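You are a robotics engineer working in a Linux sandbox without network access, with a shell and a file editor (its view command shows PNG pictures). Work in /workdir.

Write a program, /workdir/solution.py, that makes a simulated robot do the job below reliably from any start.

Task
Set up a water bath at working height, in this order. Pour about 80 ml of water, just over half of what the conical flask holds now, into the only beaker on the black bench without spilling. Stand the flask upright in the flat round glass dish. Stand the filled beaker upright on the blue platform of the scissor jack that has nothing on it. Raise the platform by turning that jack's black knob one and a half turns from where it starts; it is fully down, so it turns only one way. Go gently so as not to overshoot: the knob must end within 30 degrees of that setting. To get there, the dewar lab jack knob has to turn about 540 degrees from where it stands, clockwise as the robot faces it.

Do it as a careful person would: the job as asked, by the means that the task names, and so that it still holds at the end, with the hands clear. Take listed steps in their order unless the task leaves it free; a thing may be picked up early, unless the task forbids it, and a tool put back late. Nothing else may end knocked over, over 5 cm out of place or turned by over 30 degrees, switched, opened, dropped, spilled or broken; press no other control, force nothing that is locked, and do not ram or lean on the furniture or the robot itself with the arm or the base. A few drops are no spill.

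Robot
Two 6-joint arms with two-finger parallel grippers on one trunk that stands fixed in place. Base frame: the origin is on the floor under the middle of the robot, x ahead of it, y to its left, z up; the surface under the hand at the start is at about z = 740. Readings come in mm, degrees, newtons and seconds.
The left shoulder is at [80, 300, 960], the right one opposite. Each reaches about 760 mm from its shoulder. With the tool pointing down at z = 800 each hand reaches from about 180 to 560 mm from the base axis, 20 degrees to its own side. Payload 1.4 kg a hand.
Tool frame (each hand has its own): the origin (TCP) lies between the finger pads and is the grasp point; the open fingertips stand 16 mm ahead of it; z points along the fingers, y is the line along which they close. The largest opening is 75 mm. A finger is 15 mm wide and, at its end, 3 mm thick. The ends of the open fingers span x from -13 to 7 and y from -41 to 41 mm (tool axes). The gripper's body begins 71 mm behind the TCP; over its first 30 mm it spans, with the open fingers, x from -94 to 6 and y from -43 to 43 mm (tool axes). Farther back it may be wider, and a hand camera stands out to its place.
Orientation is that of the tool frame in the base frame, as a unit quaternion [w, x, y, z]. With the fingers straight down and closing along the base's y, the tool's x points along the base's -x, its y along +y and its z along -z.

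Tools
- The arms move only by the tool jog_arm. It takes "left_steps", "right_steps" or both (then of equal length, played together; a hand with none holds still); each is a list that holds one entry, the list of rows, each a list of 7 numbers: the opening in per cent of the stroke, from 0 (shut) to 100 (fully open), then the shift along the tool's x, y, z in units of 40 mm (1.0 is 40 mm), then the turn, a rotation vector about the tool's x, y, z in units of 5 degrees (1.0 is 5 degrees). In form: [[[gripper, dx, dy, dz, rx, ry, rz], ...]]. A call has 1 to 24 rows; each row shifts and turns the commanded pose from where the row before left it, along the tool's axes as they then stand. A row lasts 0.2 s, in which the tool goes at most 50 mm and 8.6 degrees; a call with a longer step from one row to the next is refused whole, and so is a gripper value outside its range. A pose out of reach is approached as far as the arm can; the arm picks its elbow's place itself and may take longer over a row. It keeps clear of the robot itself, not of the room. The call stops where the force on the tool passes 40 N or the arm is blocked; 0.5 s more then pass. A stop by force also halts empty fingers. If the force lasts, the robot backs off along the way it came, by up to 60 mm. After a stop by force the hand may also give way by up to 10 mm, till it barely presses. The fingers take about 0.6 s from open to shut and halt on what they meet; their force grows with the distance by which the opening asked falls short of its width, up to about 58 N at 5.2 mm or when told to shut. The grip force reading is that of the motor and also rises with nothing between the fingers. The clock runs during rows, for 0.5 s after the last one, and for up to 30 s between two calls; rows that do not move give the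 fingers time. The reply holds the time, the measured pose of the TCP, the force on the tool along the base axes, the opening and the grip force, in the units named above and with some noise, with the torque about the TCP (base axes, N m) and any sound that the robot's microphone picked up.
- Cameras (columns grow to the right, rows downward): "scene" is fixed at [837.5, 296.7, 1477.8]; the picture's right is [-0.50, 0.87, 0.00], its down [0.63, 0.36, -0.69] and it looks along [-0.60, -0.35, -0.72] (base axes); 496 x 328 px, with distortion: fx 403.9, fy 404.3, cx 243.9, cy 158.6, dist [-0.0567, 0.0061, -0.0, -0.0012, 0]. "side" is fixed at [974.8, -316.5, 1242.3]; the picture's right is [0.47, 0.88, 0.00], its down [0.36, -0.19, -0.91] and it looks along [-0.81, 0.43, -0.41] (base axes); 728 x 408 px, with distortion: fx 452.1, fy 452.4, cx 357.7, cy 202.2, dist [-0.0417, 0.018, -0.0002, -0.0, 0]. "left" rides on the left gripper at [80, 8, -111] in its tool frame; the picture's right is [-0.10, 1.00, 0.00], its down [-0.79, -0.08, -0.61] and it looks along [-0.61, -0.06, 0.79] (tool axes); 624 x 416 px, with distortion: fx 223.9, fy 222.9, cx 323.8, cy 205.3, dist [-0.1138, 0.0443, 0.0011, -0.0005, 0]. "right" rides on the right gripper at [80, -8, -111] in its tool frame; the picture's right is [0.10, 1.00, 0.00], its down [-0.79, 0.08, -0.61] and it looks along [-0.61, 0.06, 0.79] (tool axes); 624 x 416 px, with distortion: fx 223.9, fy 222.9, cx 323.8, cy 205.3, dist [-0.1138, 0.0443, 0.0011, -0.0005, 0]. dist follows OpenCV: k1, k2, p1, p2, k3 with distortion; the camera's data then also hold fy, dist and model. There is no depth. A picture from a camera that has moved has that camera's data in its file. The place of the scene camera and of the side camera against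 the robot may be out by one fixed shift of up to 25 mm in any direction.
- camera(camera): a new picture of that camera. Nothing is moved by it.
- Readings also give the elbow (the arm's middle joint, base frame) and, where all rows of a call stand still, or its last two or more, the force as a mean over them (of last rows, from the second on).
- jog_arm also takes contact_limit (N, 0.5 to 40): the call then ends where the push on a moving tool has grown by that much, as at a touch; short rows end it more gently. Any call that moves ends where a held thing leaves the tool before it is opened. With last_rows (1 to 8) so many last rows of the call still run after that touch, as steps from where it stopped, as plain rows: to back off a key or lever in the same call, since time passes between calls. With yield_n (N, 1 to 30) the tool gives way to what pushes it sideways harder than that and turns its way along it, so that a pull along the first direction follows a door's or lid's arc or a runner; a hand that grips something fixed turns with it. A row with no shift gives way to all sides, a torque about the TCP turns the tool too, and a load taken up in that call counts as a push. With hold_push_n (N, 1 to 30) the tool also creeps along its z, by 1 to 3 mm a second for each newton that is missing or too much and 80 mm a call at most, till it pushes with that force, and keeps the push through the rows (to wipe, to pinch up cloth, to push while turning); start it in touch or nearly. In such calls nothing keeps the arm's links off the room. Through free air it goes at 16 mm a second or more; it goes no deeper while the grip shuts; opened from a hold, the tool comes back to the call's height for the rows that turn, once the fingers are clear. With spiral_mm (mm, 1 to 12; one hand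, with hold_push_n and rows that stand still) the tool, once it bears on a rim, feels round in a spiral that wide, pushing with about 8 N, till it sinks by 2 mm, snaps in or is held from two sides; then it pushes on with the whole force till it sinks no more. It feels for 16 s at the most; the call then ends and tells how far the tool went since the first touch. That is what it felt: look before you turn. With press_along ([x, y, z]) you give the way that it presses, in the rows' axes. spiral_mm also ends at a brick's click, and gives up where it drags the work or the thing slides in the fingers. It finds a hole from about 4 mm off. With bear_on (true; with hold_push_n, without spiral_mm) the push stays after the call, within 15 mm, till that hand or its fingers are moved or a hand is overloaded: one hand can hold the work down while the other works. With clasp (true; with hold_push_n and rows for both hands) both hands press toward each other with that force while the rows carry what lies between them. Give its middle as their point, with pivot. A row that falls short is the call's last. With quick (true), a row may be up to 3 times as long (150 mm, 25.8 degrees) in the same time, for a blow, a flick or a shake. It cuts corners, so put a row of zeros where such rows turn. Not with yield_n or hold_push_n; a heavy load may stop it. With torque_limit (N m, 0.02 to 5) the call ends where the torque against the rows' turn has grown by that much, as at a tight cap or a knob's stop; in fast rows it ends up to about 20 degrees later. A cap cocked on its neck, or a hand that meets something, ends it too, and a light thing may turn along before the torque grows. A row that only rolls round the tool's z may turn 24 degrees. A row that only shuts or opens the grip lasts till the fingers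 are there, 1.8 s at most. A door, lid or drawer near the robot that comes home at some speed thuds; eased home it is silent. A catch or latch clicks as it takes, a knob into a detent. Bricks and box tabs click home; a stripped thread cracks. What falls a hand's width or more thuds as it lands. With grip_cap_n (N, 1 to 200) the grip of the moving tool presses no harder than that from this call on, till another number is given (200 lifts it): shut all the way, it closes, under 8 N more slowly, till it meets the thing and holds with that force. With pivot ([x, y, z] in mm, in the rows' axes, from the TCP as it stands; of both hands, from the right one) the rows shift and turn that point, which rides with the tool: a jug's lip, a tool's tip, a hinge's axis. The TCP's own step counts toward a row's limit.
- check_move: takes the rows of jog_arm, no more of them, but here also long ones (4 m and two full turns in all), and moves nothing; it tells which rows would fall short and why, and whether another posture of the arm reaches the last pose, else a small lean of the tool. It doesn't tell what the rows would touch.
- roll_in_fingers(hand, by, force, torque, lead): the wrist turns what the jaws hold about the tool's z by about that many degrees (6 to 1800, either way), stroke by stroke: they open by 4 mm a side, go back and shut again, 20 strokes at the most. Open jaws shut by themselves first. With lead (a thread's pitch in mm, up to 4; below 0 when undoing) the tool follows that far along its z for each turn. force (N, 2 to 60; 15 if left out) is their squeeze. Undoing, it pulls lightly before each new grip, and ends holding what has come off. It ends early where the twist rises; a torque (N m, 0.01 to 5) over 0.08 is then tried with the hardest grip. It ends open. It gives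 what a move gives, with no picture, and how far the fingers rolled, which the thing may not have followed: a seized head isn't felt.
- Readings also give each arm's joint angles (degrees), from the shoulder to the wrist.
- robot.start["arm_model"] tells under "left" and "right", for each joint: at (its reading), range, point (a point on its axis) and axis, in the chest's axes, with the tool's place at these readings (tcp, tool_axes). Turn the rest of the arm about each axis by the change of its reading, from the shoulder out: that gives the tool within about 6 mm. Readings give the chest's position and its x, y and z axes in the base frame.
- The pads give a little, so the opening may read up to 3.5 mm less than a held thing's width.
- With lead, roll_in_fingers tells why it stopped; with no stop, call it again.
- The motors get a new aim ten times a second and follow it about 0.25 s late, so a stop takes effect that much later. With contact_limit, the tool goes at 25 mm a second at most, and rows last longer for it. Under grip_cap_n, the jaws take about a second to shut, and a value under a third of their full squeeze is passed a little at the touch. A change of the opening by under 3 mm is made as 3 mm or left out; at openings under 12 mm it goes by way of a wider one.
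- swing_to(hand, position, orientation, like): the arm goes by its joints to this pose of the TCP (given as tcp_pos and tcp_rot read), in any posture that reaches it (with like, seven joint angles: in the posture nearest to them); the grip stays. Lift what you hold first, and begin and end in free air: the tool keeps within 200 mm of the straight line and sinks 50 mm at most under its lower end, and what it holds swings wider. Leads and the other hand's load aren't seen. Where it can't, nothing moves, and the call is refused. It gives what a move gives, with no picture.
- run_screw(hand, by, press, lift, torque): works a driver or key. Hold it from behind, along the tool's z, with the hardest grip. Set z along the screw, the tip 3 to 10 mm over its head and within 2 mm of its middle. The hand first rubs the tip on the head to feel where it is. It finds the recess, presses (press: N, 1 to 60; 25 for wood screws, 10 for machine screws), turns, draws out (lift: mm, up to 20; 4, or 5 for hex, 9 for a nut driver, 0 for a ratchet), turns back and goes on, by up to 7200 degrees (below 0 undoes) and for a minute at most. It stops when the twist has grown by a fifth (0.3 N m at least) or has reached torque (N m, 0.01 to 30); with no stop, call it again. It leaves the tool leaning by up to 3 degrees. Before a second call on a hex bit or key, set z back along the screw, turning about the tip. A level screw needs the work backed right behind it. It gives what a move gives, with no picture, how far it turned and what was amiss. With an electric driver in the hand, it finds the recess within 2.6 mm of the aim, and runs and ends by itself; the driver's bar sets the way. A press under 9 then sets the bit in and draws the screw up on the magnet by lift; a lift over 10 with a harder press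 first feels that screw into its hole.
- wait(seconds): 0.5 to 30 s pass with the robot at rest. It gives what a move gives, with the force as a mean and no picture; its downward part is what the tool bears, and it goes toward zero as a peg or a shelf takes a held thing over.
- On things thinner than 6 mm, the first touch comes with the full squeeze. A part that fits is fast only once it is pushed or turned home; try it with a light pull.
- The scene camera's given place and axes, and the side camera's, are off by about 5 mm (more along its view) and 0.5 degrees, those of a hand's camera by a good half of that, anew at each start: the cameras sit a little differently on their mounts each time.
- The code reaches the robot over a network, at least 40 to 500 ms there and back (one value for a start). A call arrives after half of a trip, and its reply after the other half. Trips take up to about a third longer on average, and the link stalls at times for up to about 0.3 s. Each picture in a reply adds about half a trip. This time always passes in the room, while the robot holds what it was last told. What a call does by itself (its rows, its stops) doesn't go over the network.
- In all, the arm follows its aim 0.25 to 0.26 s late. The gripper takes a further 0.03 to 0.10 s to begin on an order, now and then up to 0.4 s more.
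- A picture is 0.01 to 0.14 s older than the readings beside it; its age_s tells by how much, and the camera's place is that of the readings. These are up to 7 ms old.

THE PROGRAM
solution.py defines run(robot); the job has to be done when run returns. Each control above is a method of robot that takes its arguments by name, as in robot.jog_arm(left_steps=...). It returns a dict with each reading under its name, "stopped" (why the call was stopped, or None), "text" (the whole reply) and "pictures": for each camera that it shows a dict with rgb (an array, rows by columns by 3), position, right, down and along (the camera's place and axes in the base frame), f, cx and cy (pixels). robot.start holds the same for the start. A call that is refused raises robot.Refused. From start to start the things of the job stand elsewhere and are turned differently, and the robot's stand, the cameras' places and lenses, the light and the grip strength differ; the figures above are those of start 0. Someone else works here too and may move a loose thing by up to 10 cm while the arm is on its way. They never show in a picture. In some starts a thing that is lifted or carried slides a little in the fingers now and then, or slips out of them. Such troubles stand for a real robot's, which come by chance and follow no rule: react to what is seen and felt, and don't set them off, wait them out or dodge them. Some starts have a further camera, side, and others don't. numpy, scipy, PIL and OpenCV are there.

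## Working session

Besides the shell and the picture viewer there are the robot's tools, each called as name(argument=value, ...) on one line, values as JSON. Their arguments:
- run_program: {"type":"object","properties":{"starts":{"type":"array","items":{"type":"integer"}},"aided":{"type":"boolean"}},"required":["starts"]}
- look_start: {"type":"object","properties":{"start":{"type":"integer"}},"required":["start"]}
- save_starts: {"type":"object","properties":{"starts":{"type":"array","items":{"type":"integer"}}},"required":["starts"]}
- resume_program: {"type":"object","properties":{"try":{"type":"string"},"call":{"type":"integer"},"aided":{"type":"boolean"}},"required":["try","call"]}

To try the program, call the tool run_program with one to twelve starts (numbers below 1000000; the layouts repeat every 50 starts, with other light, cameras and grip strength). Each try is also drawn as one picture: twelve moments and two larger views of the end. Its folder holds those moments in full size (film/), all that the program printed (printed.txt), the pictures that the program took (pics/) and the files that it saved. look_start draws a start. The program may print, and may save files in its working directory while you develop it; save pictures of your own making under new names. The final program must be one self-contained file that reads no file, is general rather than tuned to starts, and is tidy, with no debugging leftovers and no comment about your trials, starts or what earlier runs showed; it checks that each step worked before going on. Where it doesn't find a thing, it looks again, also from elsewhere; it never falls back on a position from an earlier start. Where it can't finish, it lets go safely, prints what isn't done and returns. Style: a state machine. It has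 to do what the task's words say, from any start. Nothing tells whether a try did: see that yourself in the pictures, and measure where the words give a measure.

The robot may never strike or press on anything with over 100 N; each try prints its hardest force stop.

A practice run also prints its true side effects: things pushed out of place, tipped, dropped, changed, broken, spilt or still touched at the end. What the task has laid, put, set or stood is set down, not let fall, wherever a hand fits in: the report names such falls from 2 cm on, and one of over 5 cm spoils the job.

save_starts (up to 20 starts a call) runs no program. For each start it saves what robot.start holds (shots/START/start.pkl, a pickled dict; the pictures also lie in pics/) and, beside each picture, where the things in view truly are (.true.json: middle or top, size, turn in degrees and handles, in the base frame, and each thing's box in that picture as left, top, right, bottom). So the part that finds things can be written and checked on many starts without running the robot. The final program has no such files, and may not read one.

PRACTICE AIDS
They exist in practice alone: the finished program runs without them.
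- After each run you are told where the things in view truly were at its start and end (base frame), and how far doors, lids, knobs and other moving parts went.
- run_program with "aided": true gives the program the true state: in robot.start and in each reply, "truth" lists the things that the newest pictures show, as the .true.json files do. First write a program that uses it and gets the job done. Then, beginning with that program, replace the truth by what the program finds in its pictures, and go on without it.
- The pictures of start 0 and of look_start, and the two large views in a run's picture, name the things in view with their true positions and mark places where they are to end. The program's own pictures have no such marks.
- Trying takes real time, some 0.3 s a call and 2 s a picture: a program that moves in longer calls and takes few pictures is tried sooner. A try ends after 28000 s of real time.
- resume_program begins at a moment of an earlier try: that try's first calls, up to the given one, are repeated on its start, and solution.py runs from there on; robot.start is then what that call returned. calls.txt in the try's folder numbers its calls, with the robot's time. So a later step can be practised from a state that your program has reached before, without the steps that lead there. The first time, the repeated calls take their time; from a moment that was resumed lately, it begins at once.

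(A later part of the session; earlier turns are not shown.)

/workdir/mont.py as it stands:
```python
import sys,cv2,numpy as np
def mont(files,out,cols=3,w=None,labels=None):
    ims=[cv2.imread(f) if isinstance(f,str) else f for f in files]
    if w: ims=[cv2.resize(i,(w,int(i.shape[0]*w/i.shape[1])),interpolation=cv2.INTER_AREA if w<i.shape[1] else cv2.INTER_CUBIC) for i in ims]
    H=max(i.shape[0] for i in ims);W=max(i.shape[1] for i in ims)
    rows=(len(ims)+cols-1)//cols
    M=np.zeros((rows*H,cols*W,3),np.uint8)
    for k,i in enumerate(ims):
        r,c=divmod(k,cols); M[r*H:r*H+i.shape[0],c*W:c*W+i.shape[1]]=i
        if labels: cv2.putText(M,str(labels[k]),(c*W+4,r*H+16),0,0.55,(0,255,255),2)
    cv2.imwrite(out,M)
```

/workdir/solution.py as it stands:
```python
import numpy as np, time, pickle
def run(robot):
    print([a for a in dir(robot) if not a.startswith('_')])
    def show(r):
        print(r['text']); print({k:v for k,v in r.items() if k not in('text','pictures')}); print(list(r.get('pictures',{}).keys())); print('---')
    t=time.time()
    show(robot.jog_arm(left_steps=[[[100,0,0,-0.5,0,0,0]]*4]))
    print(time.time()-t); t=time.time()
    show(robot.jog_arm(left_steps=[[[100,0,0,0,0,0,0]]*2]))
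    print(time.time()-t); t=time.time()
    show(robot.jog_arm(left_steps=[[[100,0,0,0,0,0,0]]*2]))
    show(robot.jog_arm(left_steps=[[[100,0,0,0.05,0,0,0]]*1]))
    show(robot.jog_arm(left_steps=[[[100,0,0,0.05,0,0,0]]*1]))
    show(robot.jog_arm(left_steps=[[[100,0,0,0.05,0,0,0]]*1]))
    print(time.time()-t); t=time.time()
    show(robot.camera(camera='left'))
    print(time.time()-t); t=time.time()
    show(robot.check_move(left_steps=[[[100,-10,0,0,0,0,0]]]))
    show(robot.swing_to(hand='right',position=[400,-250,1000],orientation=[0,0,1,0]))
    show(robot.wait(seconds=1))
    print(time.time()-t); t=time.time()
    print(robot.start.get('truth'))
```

```bash
cd /workdir; python3 -c "
import pickle,numpy as np
np.set_printoptions(precision=3,suppress=True,linewidth=150)
from scipy.spatial.transform import Rotation as Rot
for s in (0,1,7):
  d=pickle.load(open(f'shots/{s}/start.pkl','rb'))
  for h in ('left','right'):
    m=d['arm_model'][h]
    # bring to zero configuration with j6=90
    P=np.array(m['point']);A=np.array(m['axis']);q0=np.array(m['at']);q=np.array([0,0,0,0,0,90,0.])
    T=np.eye(4);out=[]
    for i in range(7):
        if i==2: continue
        out.append(np.r_[T[:3,:3]@P[i]+T[:3,3],T[:3,:3]@A[i]])
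        R=Rot.from_rotvec(A[i]/np.linalg.norm(A[i])*np.radians(q[i]-q0[i])).as_matrix();E=np.eye(4);E[:3,:3]=R;E[:3,3]=P[i]-R@P[i];T=T@E
    print(s,h);print(np.array(out));print(T[:3,:3]@m['tcp']+T[:3,3]);print(T[:3,:3]@np.array(m['tool_axes']).T)
    p=d['pictures'][h];w,x,y,z=d[h+'_tcp_rot'];R=Rot.from_quat([x,y,z,w]).as_matrix()
    print('cam',R.T@(p['position']-d[h+'_tcp_pos']),R.T@p['right'],R.T@p['down'],R.T@p['along'],p['f'],p['fy'],p['cx'],p['cy'],p['dist'])
" | awk 'NR<=24 || /cam/'
```

```text
0 left
[[ 60.    300.    -40.9     0.      0.     -1.   ]
 [ 80.    299.995   0.     -0.      1.      0.   ]
 [ 79.98  299.97  263.946  -0.      1.     -0.   ]
 [ 19.936 299.979 508.91   -0.      1.     -0.   ]
 [-19.567 299.973 582.932  -1.     -0.     -0.   ]
 [ 19.913 299.99  618.222  -0.     -0.     -1.   ]]
[ 63.871 300.044 749.192]
[[ 1. -0.  0.]
 [-0.  1.  0.]
 [ 0. -0.  1.]]
cam [  80.265    8.827 -110.679] [-0.098  0.995  0.   ] [-0.786 -0.077 -0.613] [-0.611 -0.06   0.79 ] 223.9 222.9 323.8 205.3 [-0.114  0.044  0.001 -0.001  0.   ]
0 right
[[  60.    -300.     -40.9      0.       0.       1.   ]
 [  80.    -300.01     0.       0.       1.       0.   ]
 [  79.949 -299.97   263.992    0.       1.       0.   ]
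 [  19.907 -299.99   509.08     0.       1.       0.   ]
 [ -19.59  -300.008  583.036    1.      -0.       0.   ]
 [  19.959 -299.955  618.381   -0.       0.       1.   ]]
[  63.944 -300.02   749.325]
[[ 1. -0. -0.]
 [ 0.  1.  0.]
 [ 0. -0.  1.]]
cam [  79.723   -7.914 -111.598] [ 0.098  0.995 -0.001] [-0.787  0.076 -0.612] [-0.609  0.061  0.791] 223.9 222.9 323.8 205.3 [-0.114  0.044  0.001 -0.001  0.   ]
cam [  79.918    6.933 -110.627] [-0.097  0.995  0.002] [-0.788 -0.075 -0.612] [-0.608 -0.061  0.791] 223.9 222.9 323.8 205.3 [-0.114  0.044  0.001 -0.001  0.   ]
cam [  80.655   -8.068 -111.477] [0.098 0.995 0.001] [-0.786  0.078 -0.613] [-0.61   0.059  0.79 ] 223.9 222.9 323.8 205.3 [-0.114  0.044  0.001 -0.001  0.   ]
cam [  78.463    8.056 -110.437] [-0.098  0.995 -0.001] [-0.787 -0.078 -0.612] [-0.609 -0.059  0.791] 223.9 222.9 323.8 205.3 [-0.114  0.044  0.001 -0.001  0.   ]
cam [  80.055   -8.168 -111.474] [ 0.098  0.995 -0.002] [-0.787  0.076 -0.612] [-0.609  0.062  0.791] 223.9 222.9 323.8 205.3 [-0.114  0.044  0.001 -0.001  0.   ]
```

```bash
cd /workdir; mkdir -p dev; cat > dev/kin.py <<'E'
import numpy as np, cv2, pickle, json
from scipy.spatial.transform import Rotation as Rot
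D=np.pi/180
def unit(v): v=np.asarray(v,float); return v/np.linalg.norm(v)
def rv(v): return cv2.Rodrigues(np.asarray(v,float))[0]
def Rx(a): return rv([a*D,0,0])
def Ry(a): return rv([0,a*D,0])
def Rz(a): return rv([0,0,a*D])
def logR(R): return Rot.from_matrix(R).as_rotvec()
def q2R(q): return Rot.from_quat([q[1],q[2],q[3],q[0]]).as_matrix()
def R2q(R): x,y,z,w=Rot.from_matrix(R).as_quat(); return [float(w),float(x),float(y),float(z)]
SIDE={'left':1,'right':-1}
LO=np.array([-148,-88,2,-88,2,-118.]);HI=np.array([173,118,175,88,178,118.])
def fk(h,q,links=False):
    m=-SIDE[h]
    R=Rz(m*q[0]);p=np.array([60,300*SIDE[h],960.])+R@[20,0,0];pts=[p]
    R=R@Ry(q[1]);p=p+R@[0,0,264];pts.append(p)
    R=R@Ry(q[2]);p=p+R@[-60,0,245];pts.append(p)
    R=R@Ry(q[3]);p=p+R@[0,0,74];pts.append(p)
    R=R@Rx(m*(q[4]-90))@Rz(m*q[5]);p=p+R@[44,0,166.3]
    return (p,R,pts) if links else (p,R)
def ik(h,p,R):
    m=-SIDE[h]
    W=np.asarray(p,float)-R@[44,0,166.3]-[60,300*SIDE[h],960]
    a1=np.arctan2(W[1],W[0]);M=Rz(-a1/D)@R
    z=M[:,2];b=-np.arcsin(np.clip(z[1],-1,1));pit=np.arctan2(z[0],z[2])
    N=(Ry(pit/D)@Rx(b/D)).T@M;c=np.arctan2(N[1,0],N[0,0])
    r=np.hypot(W[0],W[1])-20-74*np.sin(pit);zz=W[2]-74*np.cos(pit)
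    L1,L2=264,np.hypot(60,245);d2=r*r+zz*zz
    ce=(d2-L1*L1-L2*L2)/(2*L1*L2)
    if abs(ce)>1: return None
    e=np.arccos(ce);q2=np.arctan2(r,zz)-np.arctan2(L2*np.sin(e),L1+L2*np.cos(e))
    q4=e+np.arctan2(60,245);q5=(pit-q2-q4+np.pi)%(2*np.pi)-np.pi
    return np.array([m*a1,q2,q4,q5,np.pi/2+m*b,m*c])/D
def margin(q): return -99 if q is None else min((q-LO).min(),(HI-q).min())
CAMP={'left':np.array([80,8,-111.]),'right':np.array([80,-8,-111.])}
CAMR={'left':np.array([[-.098,.995,0],[-.787,-.077,-.612],[-.609,-.06,.791]]).T,'right':np.array([[.098,.995,0],[-.787,.077,-.612],[-.609,.06,.791]]).T}
def toolR(az,down,roll=0):
    "tool z heads to azimuth az, `down` degrees below level; roll 0: camera under/behind"
    return Rz(az)@Ry(90+down)@Rz(roll)
class Arm:
    def __init__(s,robot,h):
        s.r=robot;s.h=h;s.g=100;s.read(robot.start);s.cp=s.p.copy();s.cR=s.R.copy()
    def read(s,r):
        s.last=r;s.p=np.array(r[s.h+'_tcp_pos']);s.R=q2R(r[s.h+'_tcp_rot']);s.q=np.delete(np.array(r[s.h+'_joint angles']),2);return r
    def swing(s,p,R):
        q=ik(s.h,p,R)
        r=s.r.swing_to(hand=s.h,position=[float(x) for x in p],orientation=R2q(R),like=[float(x) for x in np.insert(q,2,0)])
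        s.cp=np.array(p,float);s.cR=R.copy();return s.read(r)
    def path(s,poses,**kw):
        for k in range(0,len(poses),24):
            rows=[]
            for p,R in poses[k:k+24]:
                rows.append([float(s.g)]+[float(x) for x in s.cR.T@(p-s.cp)/40]+[float(x) for x in logR(s.cR.T@R)/D/5]);s.cp=np.array(p,float);s.cR=R.copy()
            r=s.read(s.r.jog_arm(**{s.h+'_steps':[rows]},**kw))
            if r['stopped']:
                print('STOPPED',r['stopped']);s.cp=s.p.copy();s.cR=s.R.copy();break
        return r
    def line(s,p,R=None,step=30,dang=6,hold=0,**kw):
        p=np.array(p,float);R=s.cR if R is None else R
        w=logR(s.cR.T@R);n=int(max(1,np.ceil(np.linalg.norm(p-s.cp)/step),np.ceil(np.linalg.norm(w)/D/dang)))
        return s.path([(s.cp+(p-s.cp)*k/n,s.cR@rv(w*k/n)) for k in range(1,n+1)]+[(p,R)]*hold,**kw)
    def grip(s,g,n=4,**kw):
        s.g=g;return s.path([(s.cp,s.cR)]*n,**kw)
LOG=[]
def snap(robot,cam,tag=None,**extra):
    r=robot.camera(camera=cam);pic=r['pictures'][cam]
    w=robot.wait(seconds=0.5)
    LOG.append(dict(cam=cam,tag=tag,pic=pic,truth=r.get('truth'),read={k:v for k,v in w.items() if k not in('pictures','text','truth')},**extra))
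    return pic
def dump(): pickle.dump(LOG,open('log.pkl','wb'))
def truth(r,name):
    return next(t for t in r['truth'] if t['name']==name)
E
cat > dev/e1.py <<'E'
def run(robot):
    rng=np.random.default_rng(1)
    J=np.array(truth(robot.start,'dewar lab jack top')['top'])
    for h in ('right','left'):
        a=Arm(robot,h)
        a.line(a.p+[0,0,90])
        home=(a.cp.copy(),a.cR.copy())
        n=0
        while n<14:
            az=rng.uniform(-120,120);R=toolR(az,rng.uniform(50,100),rng.uniform(-40,40))
            C=R@CAMR[h];d=C@unit([rng.uniform(-.3,.3),rng.uniform(-.6,-.3),1])
            cam=J-d*rng.uniform(230,380);p=cam-R@CAMP[h];q=ik(h,p,R)
            if margin(q)<5 or p[2]<950 or cam[2]<950 or p[0]<250 or p[1]*SIDE[h]<-100: continue
            try: a.swing(p,R)
            except robot.Refused as e: print(e);continue
            robot.wait(seconds=0.5)
            snap(robot,h,'cal',cmd=(p,R));n+=1
            if n%4==0:
                a.line(p+[15,15,15],R@Rz(5)@Rx(4));a.line(p,R,hold=2);snap(robot,h,'cal+',cmd=(p,R))
                a.line(p-[15,15,15],R@Rz(-5)@Rx(-4));a.line(p,R,hold=2);snap(robot,h,'cal-',cmd=(p,R))
        a.swing(np.array([300,380*SIDE[h],980.]),home[1])
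    dump()
E
cat dev/kin.py dev/e1.py > solution.py
cd dev; python3 -c "
from kin import *
d=pickle.load(open('../shots/0/start.pkl','rb'))
for h in SIDE:
    q=np.delete(d[h+'_joint angles'],2);p,R=fk(h,q);print(p,d[h+'_tcp_pos'],R2q(R),d[h+'_tcp_rot'],ik(h,p,R),q)
    q=np.array([20,30,80,20,60,40.]);print(ik(h,*fk(h,q)))
"
```

```text
[393.33135172 302.76967621 888.48197393] [393.3, 302.9, 888.6] [-0.00786522196224409, -0.0008520731765978754, 0.9999653679910075, 0.00258361634056409] [-0.008, -0.001, 1.0, 0.003] [-0.3 26.6 92.8 61.5 90.3 -0.2] [-0.3 26.6 92.8 61.5 90.3 -0.2]
[20. 30. 80. 20. 60. 40.]
[ 397.08501615 -301.39136038  884.38727167] [397.4, -301.2, 884.4] [-9.138493596156816e-06, -0.0026179749377216056, 0.9999904807346532, -0.0034906394529568047] [0.001, -0.003, 1.0, -0.004] [ 0.  26.8 93.3 59.9 90.4 -0.3] [ 0.  26.8 93.3 59.9 90.4 -0.3]
[20. 30. 80. 20. 60. 40.]
```

run_program(starts=[0,6], aided=true)

```text
start 0: the program ran to its end; ended at 144 s after 164 calls; force stops 0; side effects: none; picture: runs/005_start0/film.png
truly, at the start (base frame, mm): conical flask middle [536.0, -155.0, 812.0], turned -92.0 degrees; lab beaker middle [490.0, 248.0, 787.0], turned -87.0 degrees; petri dish middle [384.0, -174.0, 747.0], turned -127.0 degrees; dewar lab jack top top [480.0, 0.0, 796.0], turned -90.0 degrees; dewar lab jack knob middle [383.0, 0.0, 768.0], turned to -0.0 degrees (shut 0.0, open 5040.0); lid middle [540.0, 360.0, 829.0], turned -90.0 degrees; silica sand jar middle [540.0, 360.0, 786.0], turned -90.0 degrees; lid middle [540.0, 440.0, 829.0], turned -90.0 degrees; soapy water tray middle [528.0, -400.0, 761.0], turned -90.0 degrees; silica gel jar middle [540.0, 440.0, 786.0], turned -90.0 degrees; wiping cloth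 middle [357.0, 478.0, 741.0], its own corners [[234.0, 604.0, 741.0], [230.0, 365.0, 741.0], [471.0, 358.0, 741.0], [476.0, 597.0, 741.0]], 100% lying open; front organiser lid middle [647.0, 277.0, 896.0], turned to -0.0 degrees (shut 0.0, open 100.0); second organiser lid middle [704.0, 277.0, 896.0], turned to -0.0 degrees (shut 0.0, open 100.0); ultrasonic cleaner start key middle [704.0, -293.0, 815.0], slid to -0.0 (shut 0.0, open 2.0); lab thermometer middle [260.0, -550.0, 745.0], turned -90.0 degrees; dewar lab jack thrust collar middle [390.0, 0.0, 768.0], slid to -0.0 (shut -2.0, open 70.0)
truly, at the end (base frame, mm): conical flask middle [536.0, -155.0, 812.0], turned -92.0 degrees; lab beaker middle [490.0, 248.0, 787.0], turned -87.0 degrees; petri dish middle [384.0, -174.0, 747.0], turned -127.0 degrees; dewar lab jack top top [480.0, 0.0, 796.0], turned -90.0 degrees; dewar lab jack knob middle [383.0, 0.0, 768.0], turned to -0.0 degrees (shut 0.0, open 5040.0); wiping cloth middle [357.0, 478.0, 741.0], its own corners [[234.0, 604.0, 741.0], [230.0, 365.0, 741.0], [471.0, 358.0, 741.0], [476.0, 597.0, 741.0]], 100% lying open; lid middle [540.0, 360.0, 829.0], turned -90.0 degrees; lid middle [540.0, 440.0, 829.0], turned -90.0 degrees; lab thermometer middle [260.0, -550.0, 745.0], turned -90.0 degrees; silica sand jar middle [540.0, 360.0, 786.0], turned -90.0 degrees; silica gel jar middle [540.0, 440.0, 786.0], turned -90.0 degrees; marker pen middle [330.0, -600.0, 749.0], turned -90.0 degrees; soapy water tray middle [528.0, -400.0, 761.0], turned -90.0 degrees; front organiser lid middle [647.0, 277.0, 896.0], turned to -0.0 degrees (shut 0.0, open 100.0); slit foam collar middle [715.0, -386.0, 907.0]; second organiser lid middle [704.0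, 277.0, 896.0], turned to -0.0 degrees (shut 0.0, open 100.0)
truly, parts that move: dewar lab jack knob turns from 0 (shut) to 5040 (open) degrees: -0 at the start, -0 to -0 on the way, -0 at the end; front organiser lid turns from 0 (shut) to 100 (open) degrees: -0 at the start, -0 to -0 on the way, -0 at the end; second organiser lid turns from 0 (shut) to 100 (open) degrees: -0 at the start, -0 to -0 on the way, -0 at the end; ultrasonic cleaner start key slides from 0 (shut) to 2 (open) mm: -0 at the start, -0 to -0 on the way, -0 at the end; dewar lab jack thrust collar slides from -2 (shut) to 70 (open) mm: -0 at the start, -0 to -0 on the way, -0 at the end; dewar lab jack platform slides from 0 (shut) to 126 (open) mm: -0 at the start, -0 to -0 on the way, -0 at the end; dewar lab jack lower inner arm turns from -2 (shut) to 62 (open) degrees: -0 at the start, -0 to -0 on the way, -0 at the end; dewar lab jack upper outer arm turns from -2 (shut) to 62 (open) degrees: -0 at the start, -0 to -0 on the way, -0 at the end

start 6: the program ran to its end; ended at 175 s after 164 calls; force stops 0; side effects: none; picture: runs/005_start6/film.png
truly, at the start (base frame, mm): conical flask middle [565.0, -274.0, 812.0], turned 3.0 degrees; lab beaker middle [395.0, 240.0, 787.0], turned 136.0 degrees; petri dish middle [347.0, -179.0, 747.0], turned 107.0 degrees; dewar lab jack top top [530.0, 0.0, 796.0], turned -90.0 degrees; dewar lab jack knob middle [433.0, 0.0, 768.0], turned to -0.0 degrees (shut 0.0, open 5040.0); lid middle [590.0, 360.0, 829.0], turned -90.0 degrees; wiping cloth middle [407.0, 478.0, 741.0], its own corners [[284.0, 604.0, 741.0], [280.0, 365.0, 741.0], [521.0, 358.0, 741.0], [526.0, 597.0, 741.0]], 100% lying open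; silica sand jar middle [590.0, 360.0, 786.0], turned -90.0 degrees; lid middle [590.0, 440.0, 829.0], turned -90.0 degrees; soapy water tray middle [578.0, -400.0, 761.0], turned -90.0 degrees; silica gel jar middle [590.0, 440.0, 786.0], turned -90.0 degrees; front organiser lid middle [697.0, 277.0, 896.0], turned to -0.0 degrees (shut 0.0, open 100.0); lab thermometer middle [310.0, -550.0, 745.0], turned -90.0 degrees; dewar lab jack thrust collar middle [440.0, 0.0, 768.0], slid to -0.0 (shut -2.0, open 70.0); marker pen middle [380.0, -600.0, 749.0], turned -90.0 degrees; dewar lab jack upper inner arm middle [498.0, 0.0, 779.0], turned to -0.0 degrees (shut -2.0, open 62.0)
truly, at the end (base frame, mm): conical flask middle [565.0, -274.0, 812.0], turned 3.0 degrees; lab beaker middle [395.0, 240.0, 787.0], turned 136.0 degrees; petri dish middle [347.0, -179.0, 747.0], turned 107.0 degrees; dewar lab jack top top [530.0, 0.0, 796.0], turned -90.0 degrees; dewar lab jack knob middle [433.0, 0.0, 768.0], turned to -0.0 degrees (shut 0.0, open 5040.0); wiping cloth middle [407.0, 478.0, 741.0], its own corners [[284.0, 604.0, 741.0], [280.0, 365.0, 741.0], [521.0, 358.0, 741.0], [526.0, 597.0, 741.0]], 100% lying open; lab thermometer middle [310.0, -550.0, 745.0], turned -90.0 degrees; lid middle [590.0, 360.0, 829.0], turned -90.0 degrees; lid middle [590.0, 440.0, 829.0], turned -90.0 degrees; marker pen middle [380.0, -600.0, 749.0], turned -90.0 degrees; silica sand jar middle [590.0, 360.0, 786.0], turned -90.0 degrees; silica gel jar middle [590.0, 440.0, 786.0], turned -90.0 degrees; soapy water tray middle [578.0, -400.0, 761.0], turned -90.0 degrees; front organiser lid middle [697.0, 277.0, 896.0], turned to -0.0 degrees (shut 0.0, open 100.0)
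truly, parts that move: dewar lab jack knob turns from 0 (shut) to 5040 (open) degrees: -0 at the start, -0 to -0 on the way, -0 at the end; front organiser lid turns from 0 (shut) to 100 (open) degrees: -0 at the start, -0 to -0 on the way, -0 at the end; dewar lab jack thrust collar slides from -2 (shut) to 70 (open) mm: -0 at the start, -0 to -0 on the way, -0 at the end; dewar lab jack upper inner arm turns from -2 (shut) to 62 (open) degrees: -0 at the start, -0 to -0 on the way, -0 at the end; dewar lab jack lower inner arm turns from -2 (shut) to 62 (open) degrees: -0 at the start, -0 to -0 on the way, -0 at the end; dewar lab jack platform slides from 0 (shut) to 126 (open) mm: -0 at the start, -0 to -0 on the way, -0 at the end; dewar lab jack upper outer arm turns from -2 (shut) to 62 (open) degrees: -0 at the start, -0 to -0 on the way, -0 at the end; dewar lab jack lower outer arm turns from -2 (shut) to 62 (open) degrees: -0 at the start, -0 to -0 on the way, -0 at the end
```

```bash
cd /workdir; ls runs/005_start0; cat runs/005_start0/printed.txt; python3 -c "
from mont import *
import pickle
L=pickle.load(open('runs/005_start0/log.pkl','rb'))
print(L[0]['truth'][:5]); print(L[0]['pic'].keys())
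I=[l for l in L if l['tag']=='cal']
mont([l['pic']['rgb'][:,:,::-1] for l in I[:6]+I[14:20]],'v/a.png',3)
"
```

```text
calls.txt
film
film.png
log.pkl
pics
printed.txt
solution.py
[{'name': 'conical flask', 'centre': [536.0, -155.0, 812.0], 'size': [84.0, 84.0, 145.0], 'yaw': -92.0, 'tilt': 0, 'foot_top_z': [740.0, 885.0]}, {'name': 'lab beaker', 'centre': [490.0, 248.0, 787.0], 'size': [75.0, 71.0, 95.0], 'yaw': -87.0, 'tilt': 0, 'foot_top_z': [740.0, 835.0]}, {'name': 'petri dish', 'centre': [384.0, -174.0, 747.0], 'size': [88.0, 88.0, 14.0], 'yaw': -127.0, 'tilt': 0, 'foot_top_z': [740.0, 754.0]}, {'name': 'dewar lab jack top', 'top': [480.0, 0.0, 796.0], 'size': [188.0, 175.0], 'yaw': -90.0}, {'name': 'dewar lab jack knob', 'centre': [383.0, 0.0, 768.0], 'handles': [[354.0, 0.0, 768.0]], 'moves': 'turns', 'axis': [1.0, 0.0, 0.0], 'pivot': [362.0, 0.0, 768.0], 'now': -0.0, 'shut_open': [0.0, 5040.0]}]
dict_keys(['position', 'right', 'down', 'along', 'f', 'cx', 'cy', 'fy', 'dist', 'model', 'age_s', 'rgb'])
```

View /workdir/v/a.png

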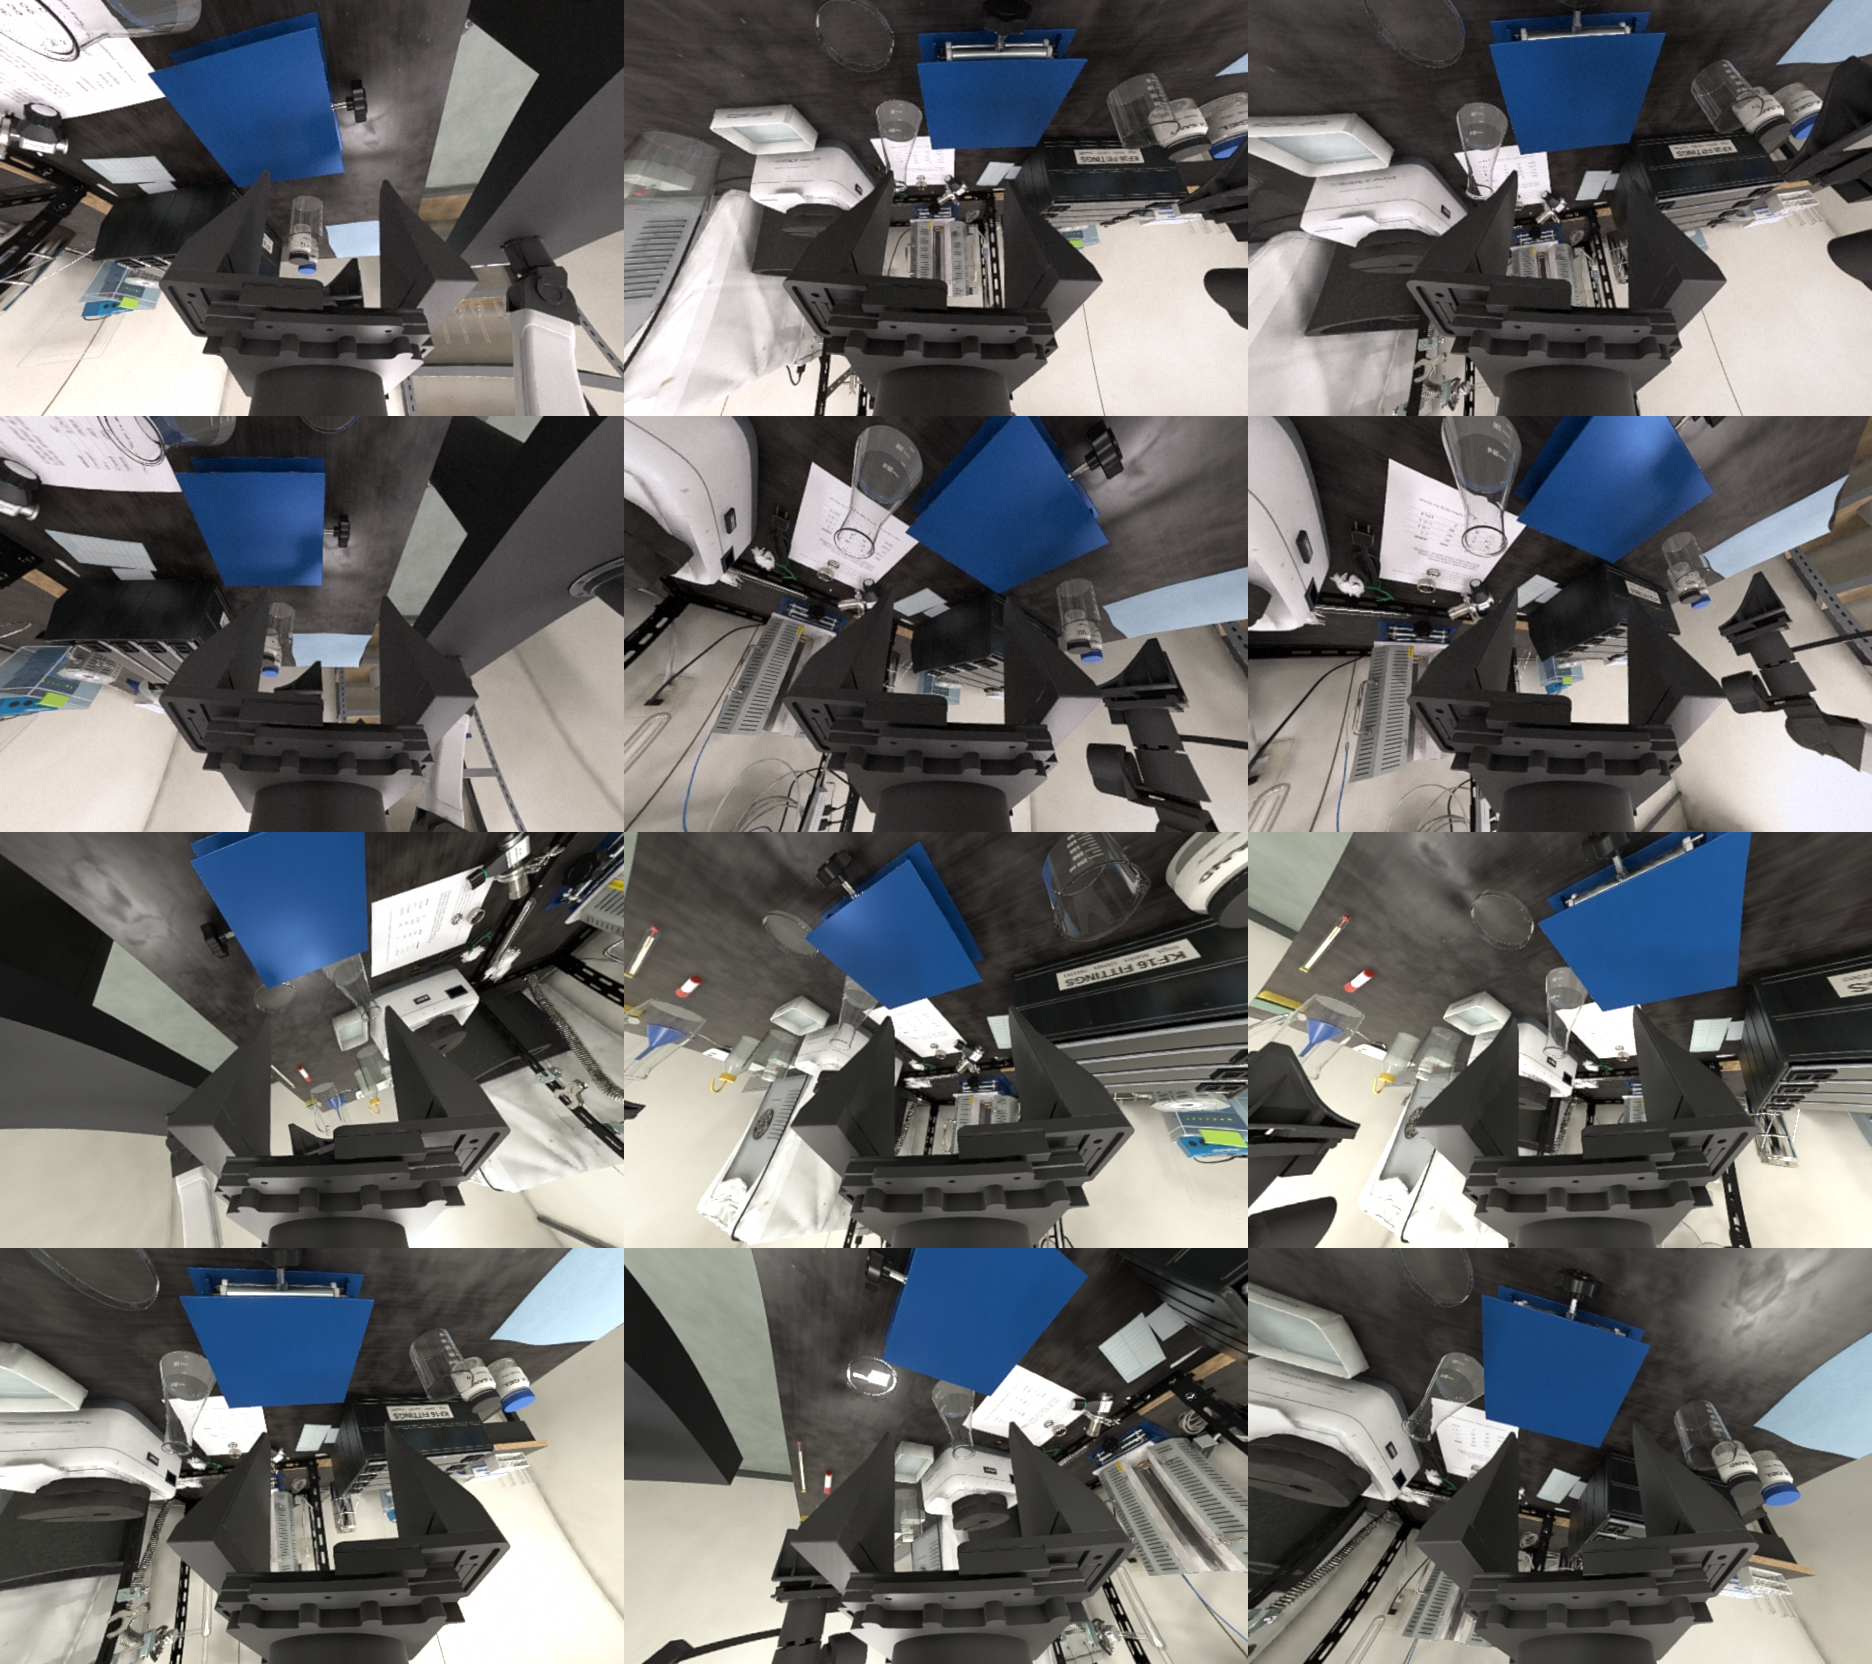

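```bash
cd /workdir/dev; cat > cam.py <<'E'
from kin import *
from scipy.optimize import least_squares
from scipy import ndimage as ndi
class Cam:
    def __init__(s,pic):
        s.rgb=pic['rgb'];s.p=np.array(pic['position'],float)
        R=np.array([pic['right'],pic['down'],pic['along']],float).T;u,_,v=np.linalg.svd(R);s.R=u@v
        s.f=np.array([pic['f'],pic.get('fy',pic['f'])]);s.c=np.array([pic['cx'],pic['cy']]);s.k=np.array(pic.get('dist',np.zeros(5)),float)
    def moved(s,x):
        import copy;c=copy.copy(s);c.p=s.p+x[:3];c.R=rv(np.array(x[3:6])*D)@s.R;return c
    def proj(s,P):
        Q=(np.asarray(P,float)-s.p)@s.R;z=np.maximum(Q[...,2],1e-3);x=Q[...,0]/z;y=Q[...,1]/z
        r2=x*x+y*y;k1,k2,p1,p2,k3=s.k;g=1+r2*(k1+r2*(k2+r2*k3))
        return np.stack([x*g+2*p1*x*y+p2*(r2+2*x*x),y*g+p1*(r2+2*y*y)+2*p2*x*y],-1)*s.f+s.c
    def ray(s,uv):
        uv=np.asarray(uv,float);t=(uv-s.c)/s.f;x,y=t[...,0].copy(),t[...,1].copy();k1,k2,p1,p2,k3=s.k
        for _ in range(25):
            r2=x*x+y*y;g=1+r2*(k1+r2*(k2+r2*k3))
            x=.5*x+.5*(t[...,0]-2*p1*x*y-p2*(r2+2*x*x))/g;y=.5*y+.5*(t[...,1]-p1*(r2+2*y*y)-2*p2*x*y)/g
        d=np.stack([x,y,np.ones_like(x)],-1)@s.R.T
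        return d/np.linalg.norm(d,axis=-1,keepdims=True)
    def hit(s,uv,z):
        d=s.ray(uv);return s.p+d*((z-s.p[2])/d[...,2])[...,None]
def samp(img,uv):
    return ndi.map_coordinates(img,[uv[...,1],uv[...,0]],order=1,mode='nearest')
E
cat > t1.py <<'E'
from cam import *
import sys; sys.path.insert(0,'..')
from mont import mont
L=pickle.load(open('../runs/005_start0/log.pkl','rb'))
out=[]
I=[l for l in L if l['tag']=='cal']
for l in I[:6]+I[14:20]:
    c=Cam(l['pic']);X,Y=np.meshgrid(np.arange(320,620,.75),np.arange(150,-150,-.75))
    uv=c.proj(np.stack([X,Y,X*0+796],-1)).astype(np.float32)
    im=cv2.remap(c.rgb[:,:,::-1],uv[...,0],uv[...,1],cv2.INTER_LINEAR)
    cv2.rectangle(im,(int((480-87.5-320)/.75),int((150-94)/.75)),(int((480+87.5-320)/.75),int((150+94)/.75)),(0,255,0),1)
    out.append(im)
mont(out,'../v/a.png',4)
E
python3 t1.py
```

```text
(no output)
```

View /workdir/v/a.png

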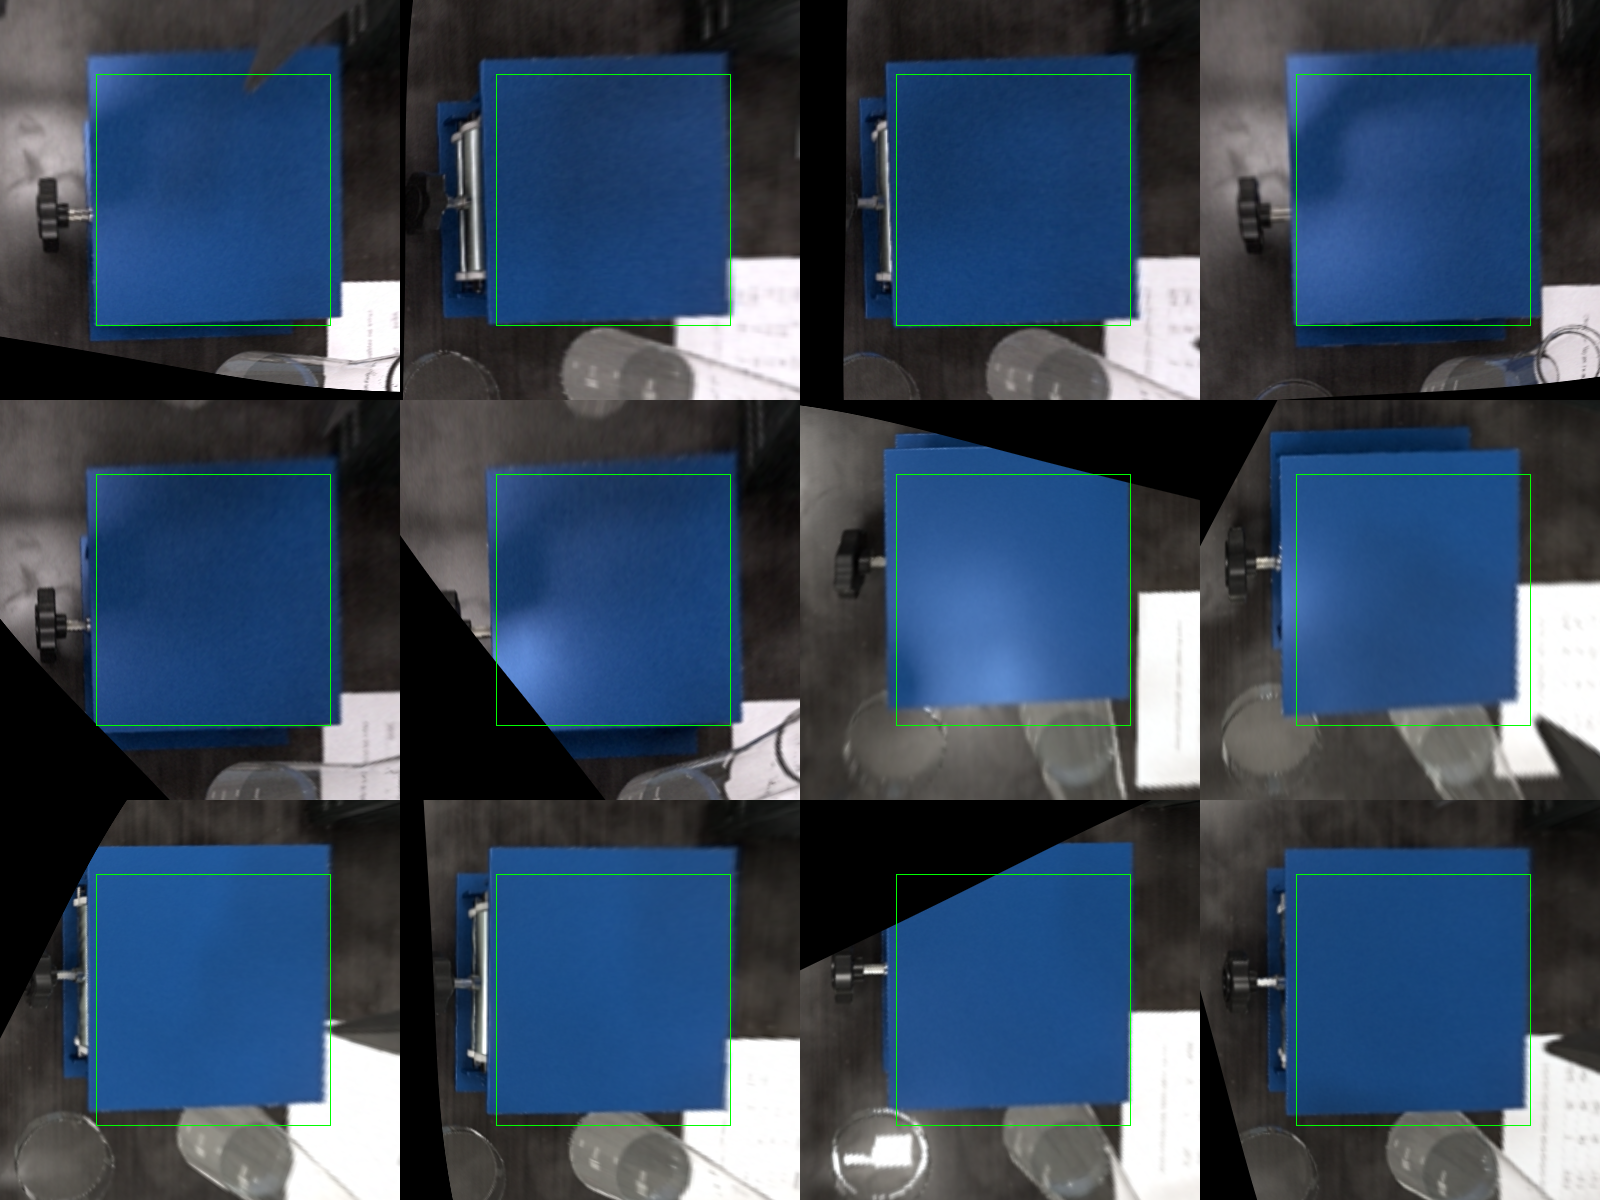

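```bash
cd /workdir/dev; cat > t2.py <<'E'
from cam import *
import sys; sys.path.insert(0,'..')
from mont import mont
L=pickle.load(open('../runs/005_start0/log.pkl','rb'))
I=[l for l in L if l['tag']=='cal']
a=I[1]['pic']['rgb'][0:170,270:490,::-1];b=I[4]['pic']['rgb'][10:180,290:510,::-1];c=I[17]['pic']['rgb'][0:170,170:390,::-1];d=I[3]['pic']['rgb'][20:190,160:380,::-1]
g=lambda x:(255*(x/255.)**.6).astype(np.uint8)
mont([g(x) for x in (a,b,c,d)],'../v/a.png',2,w=880)
E
python3 t2.py
```

```text
(no output)
```

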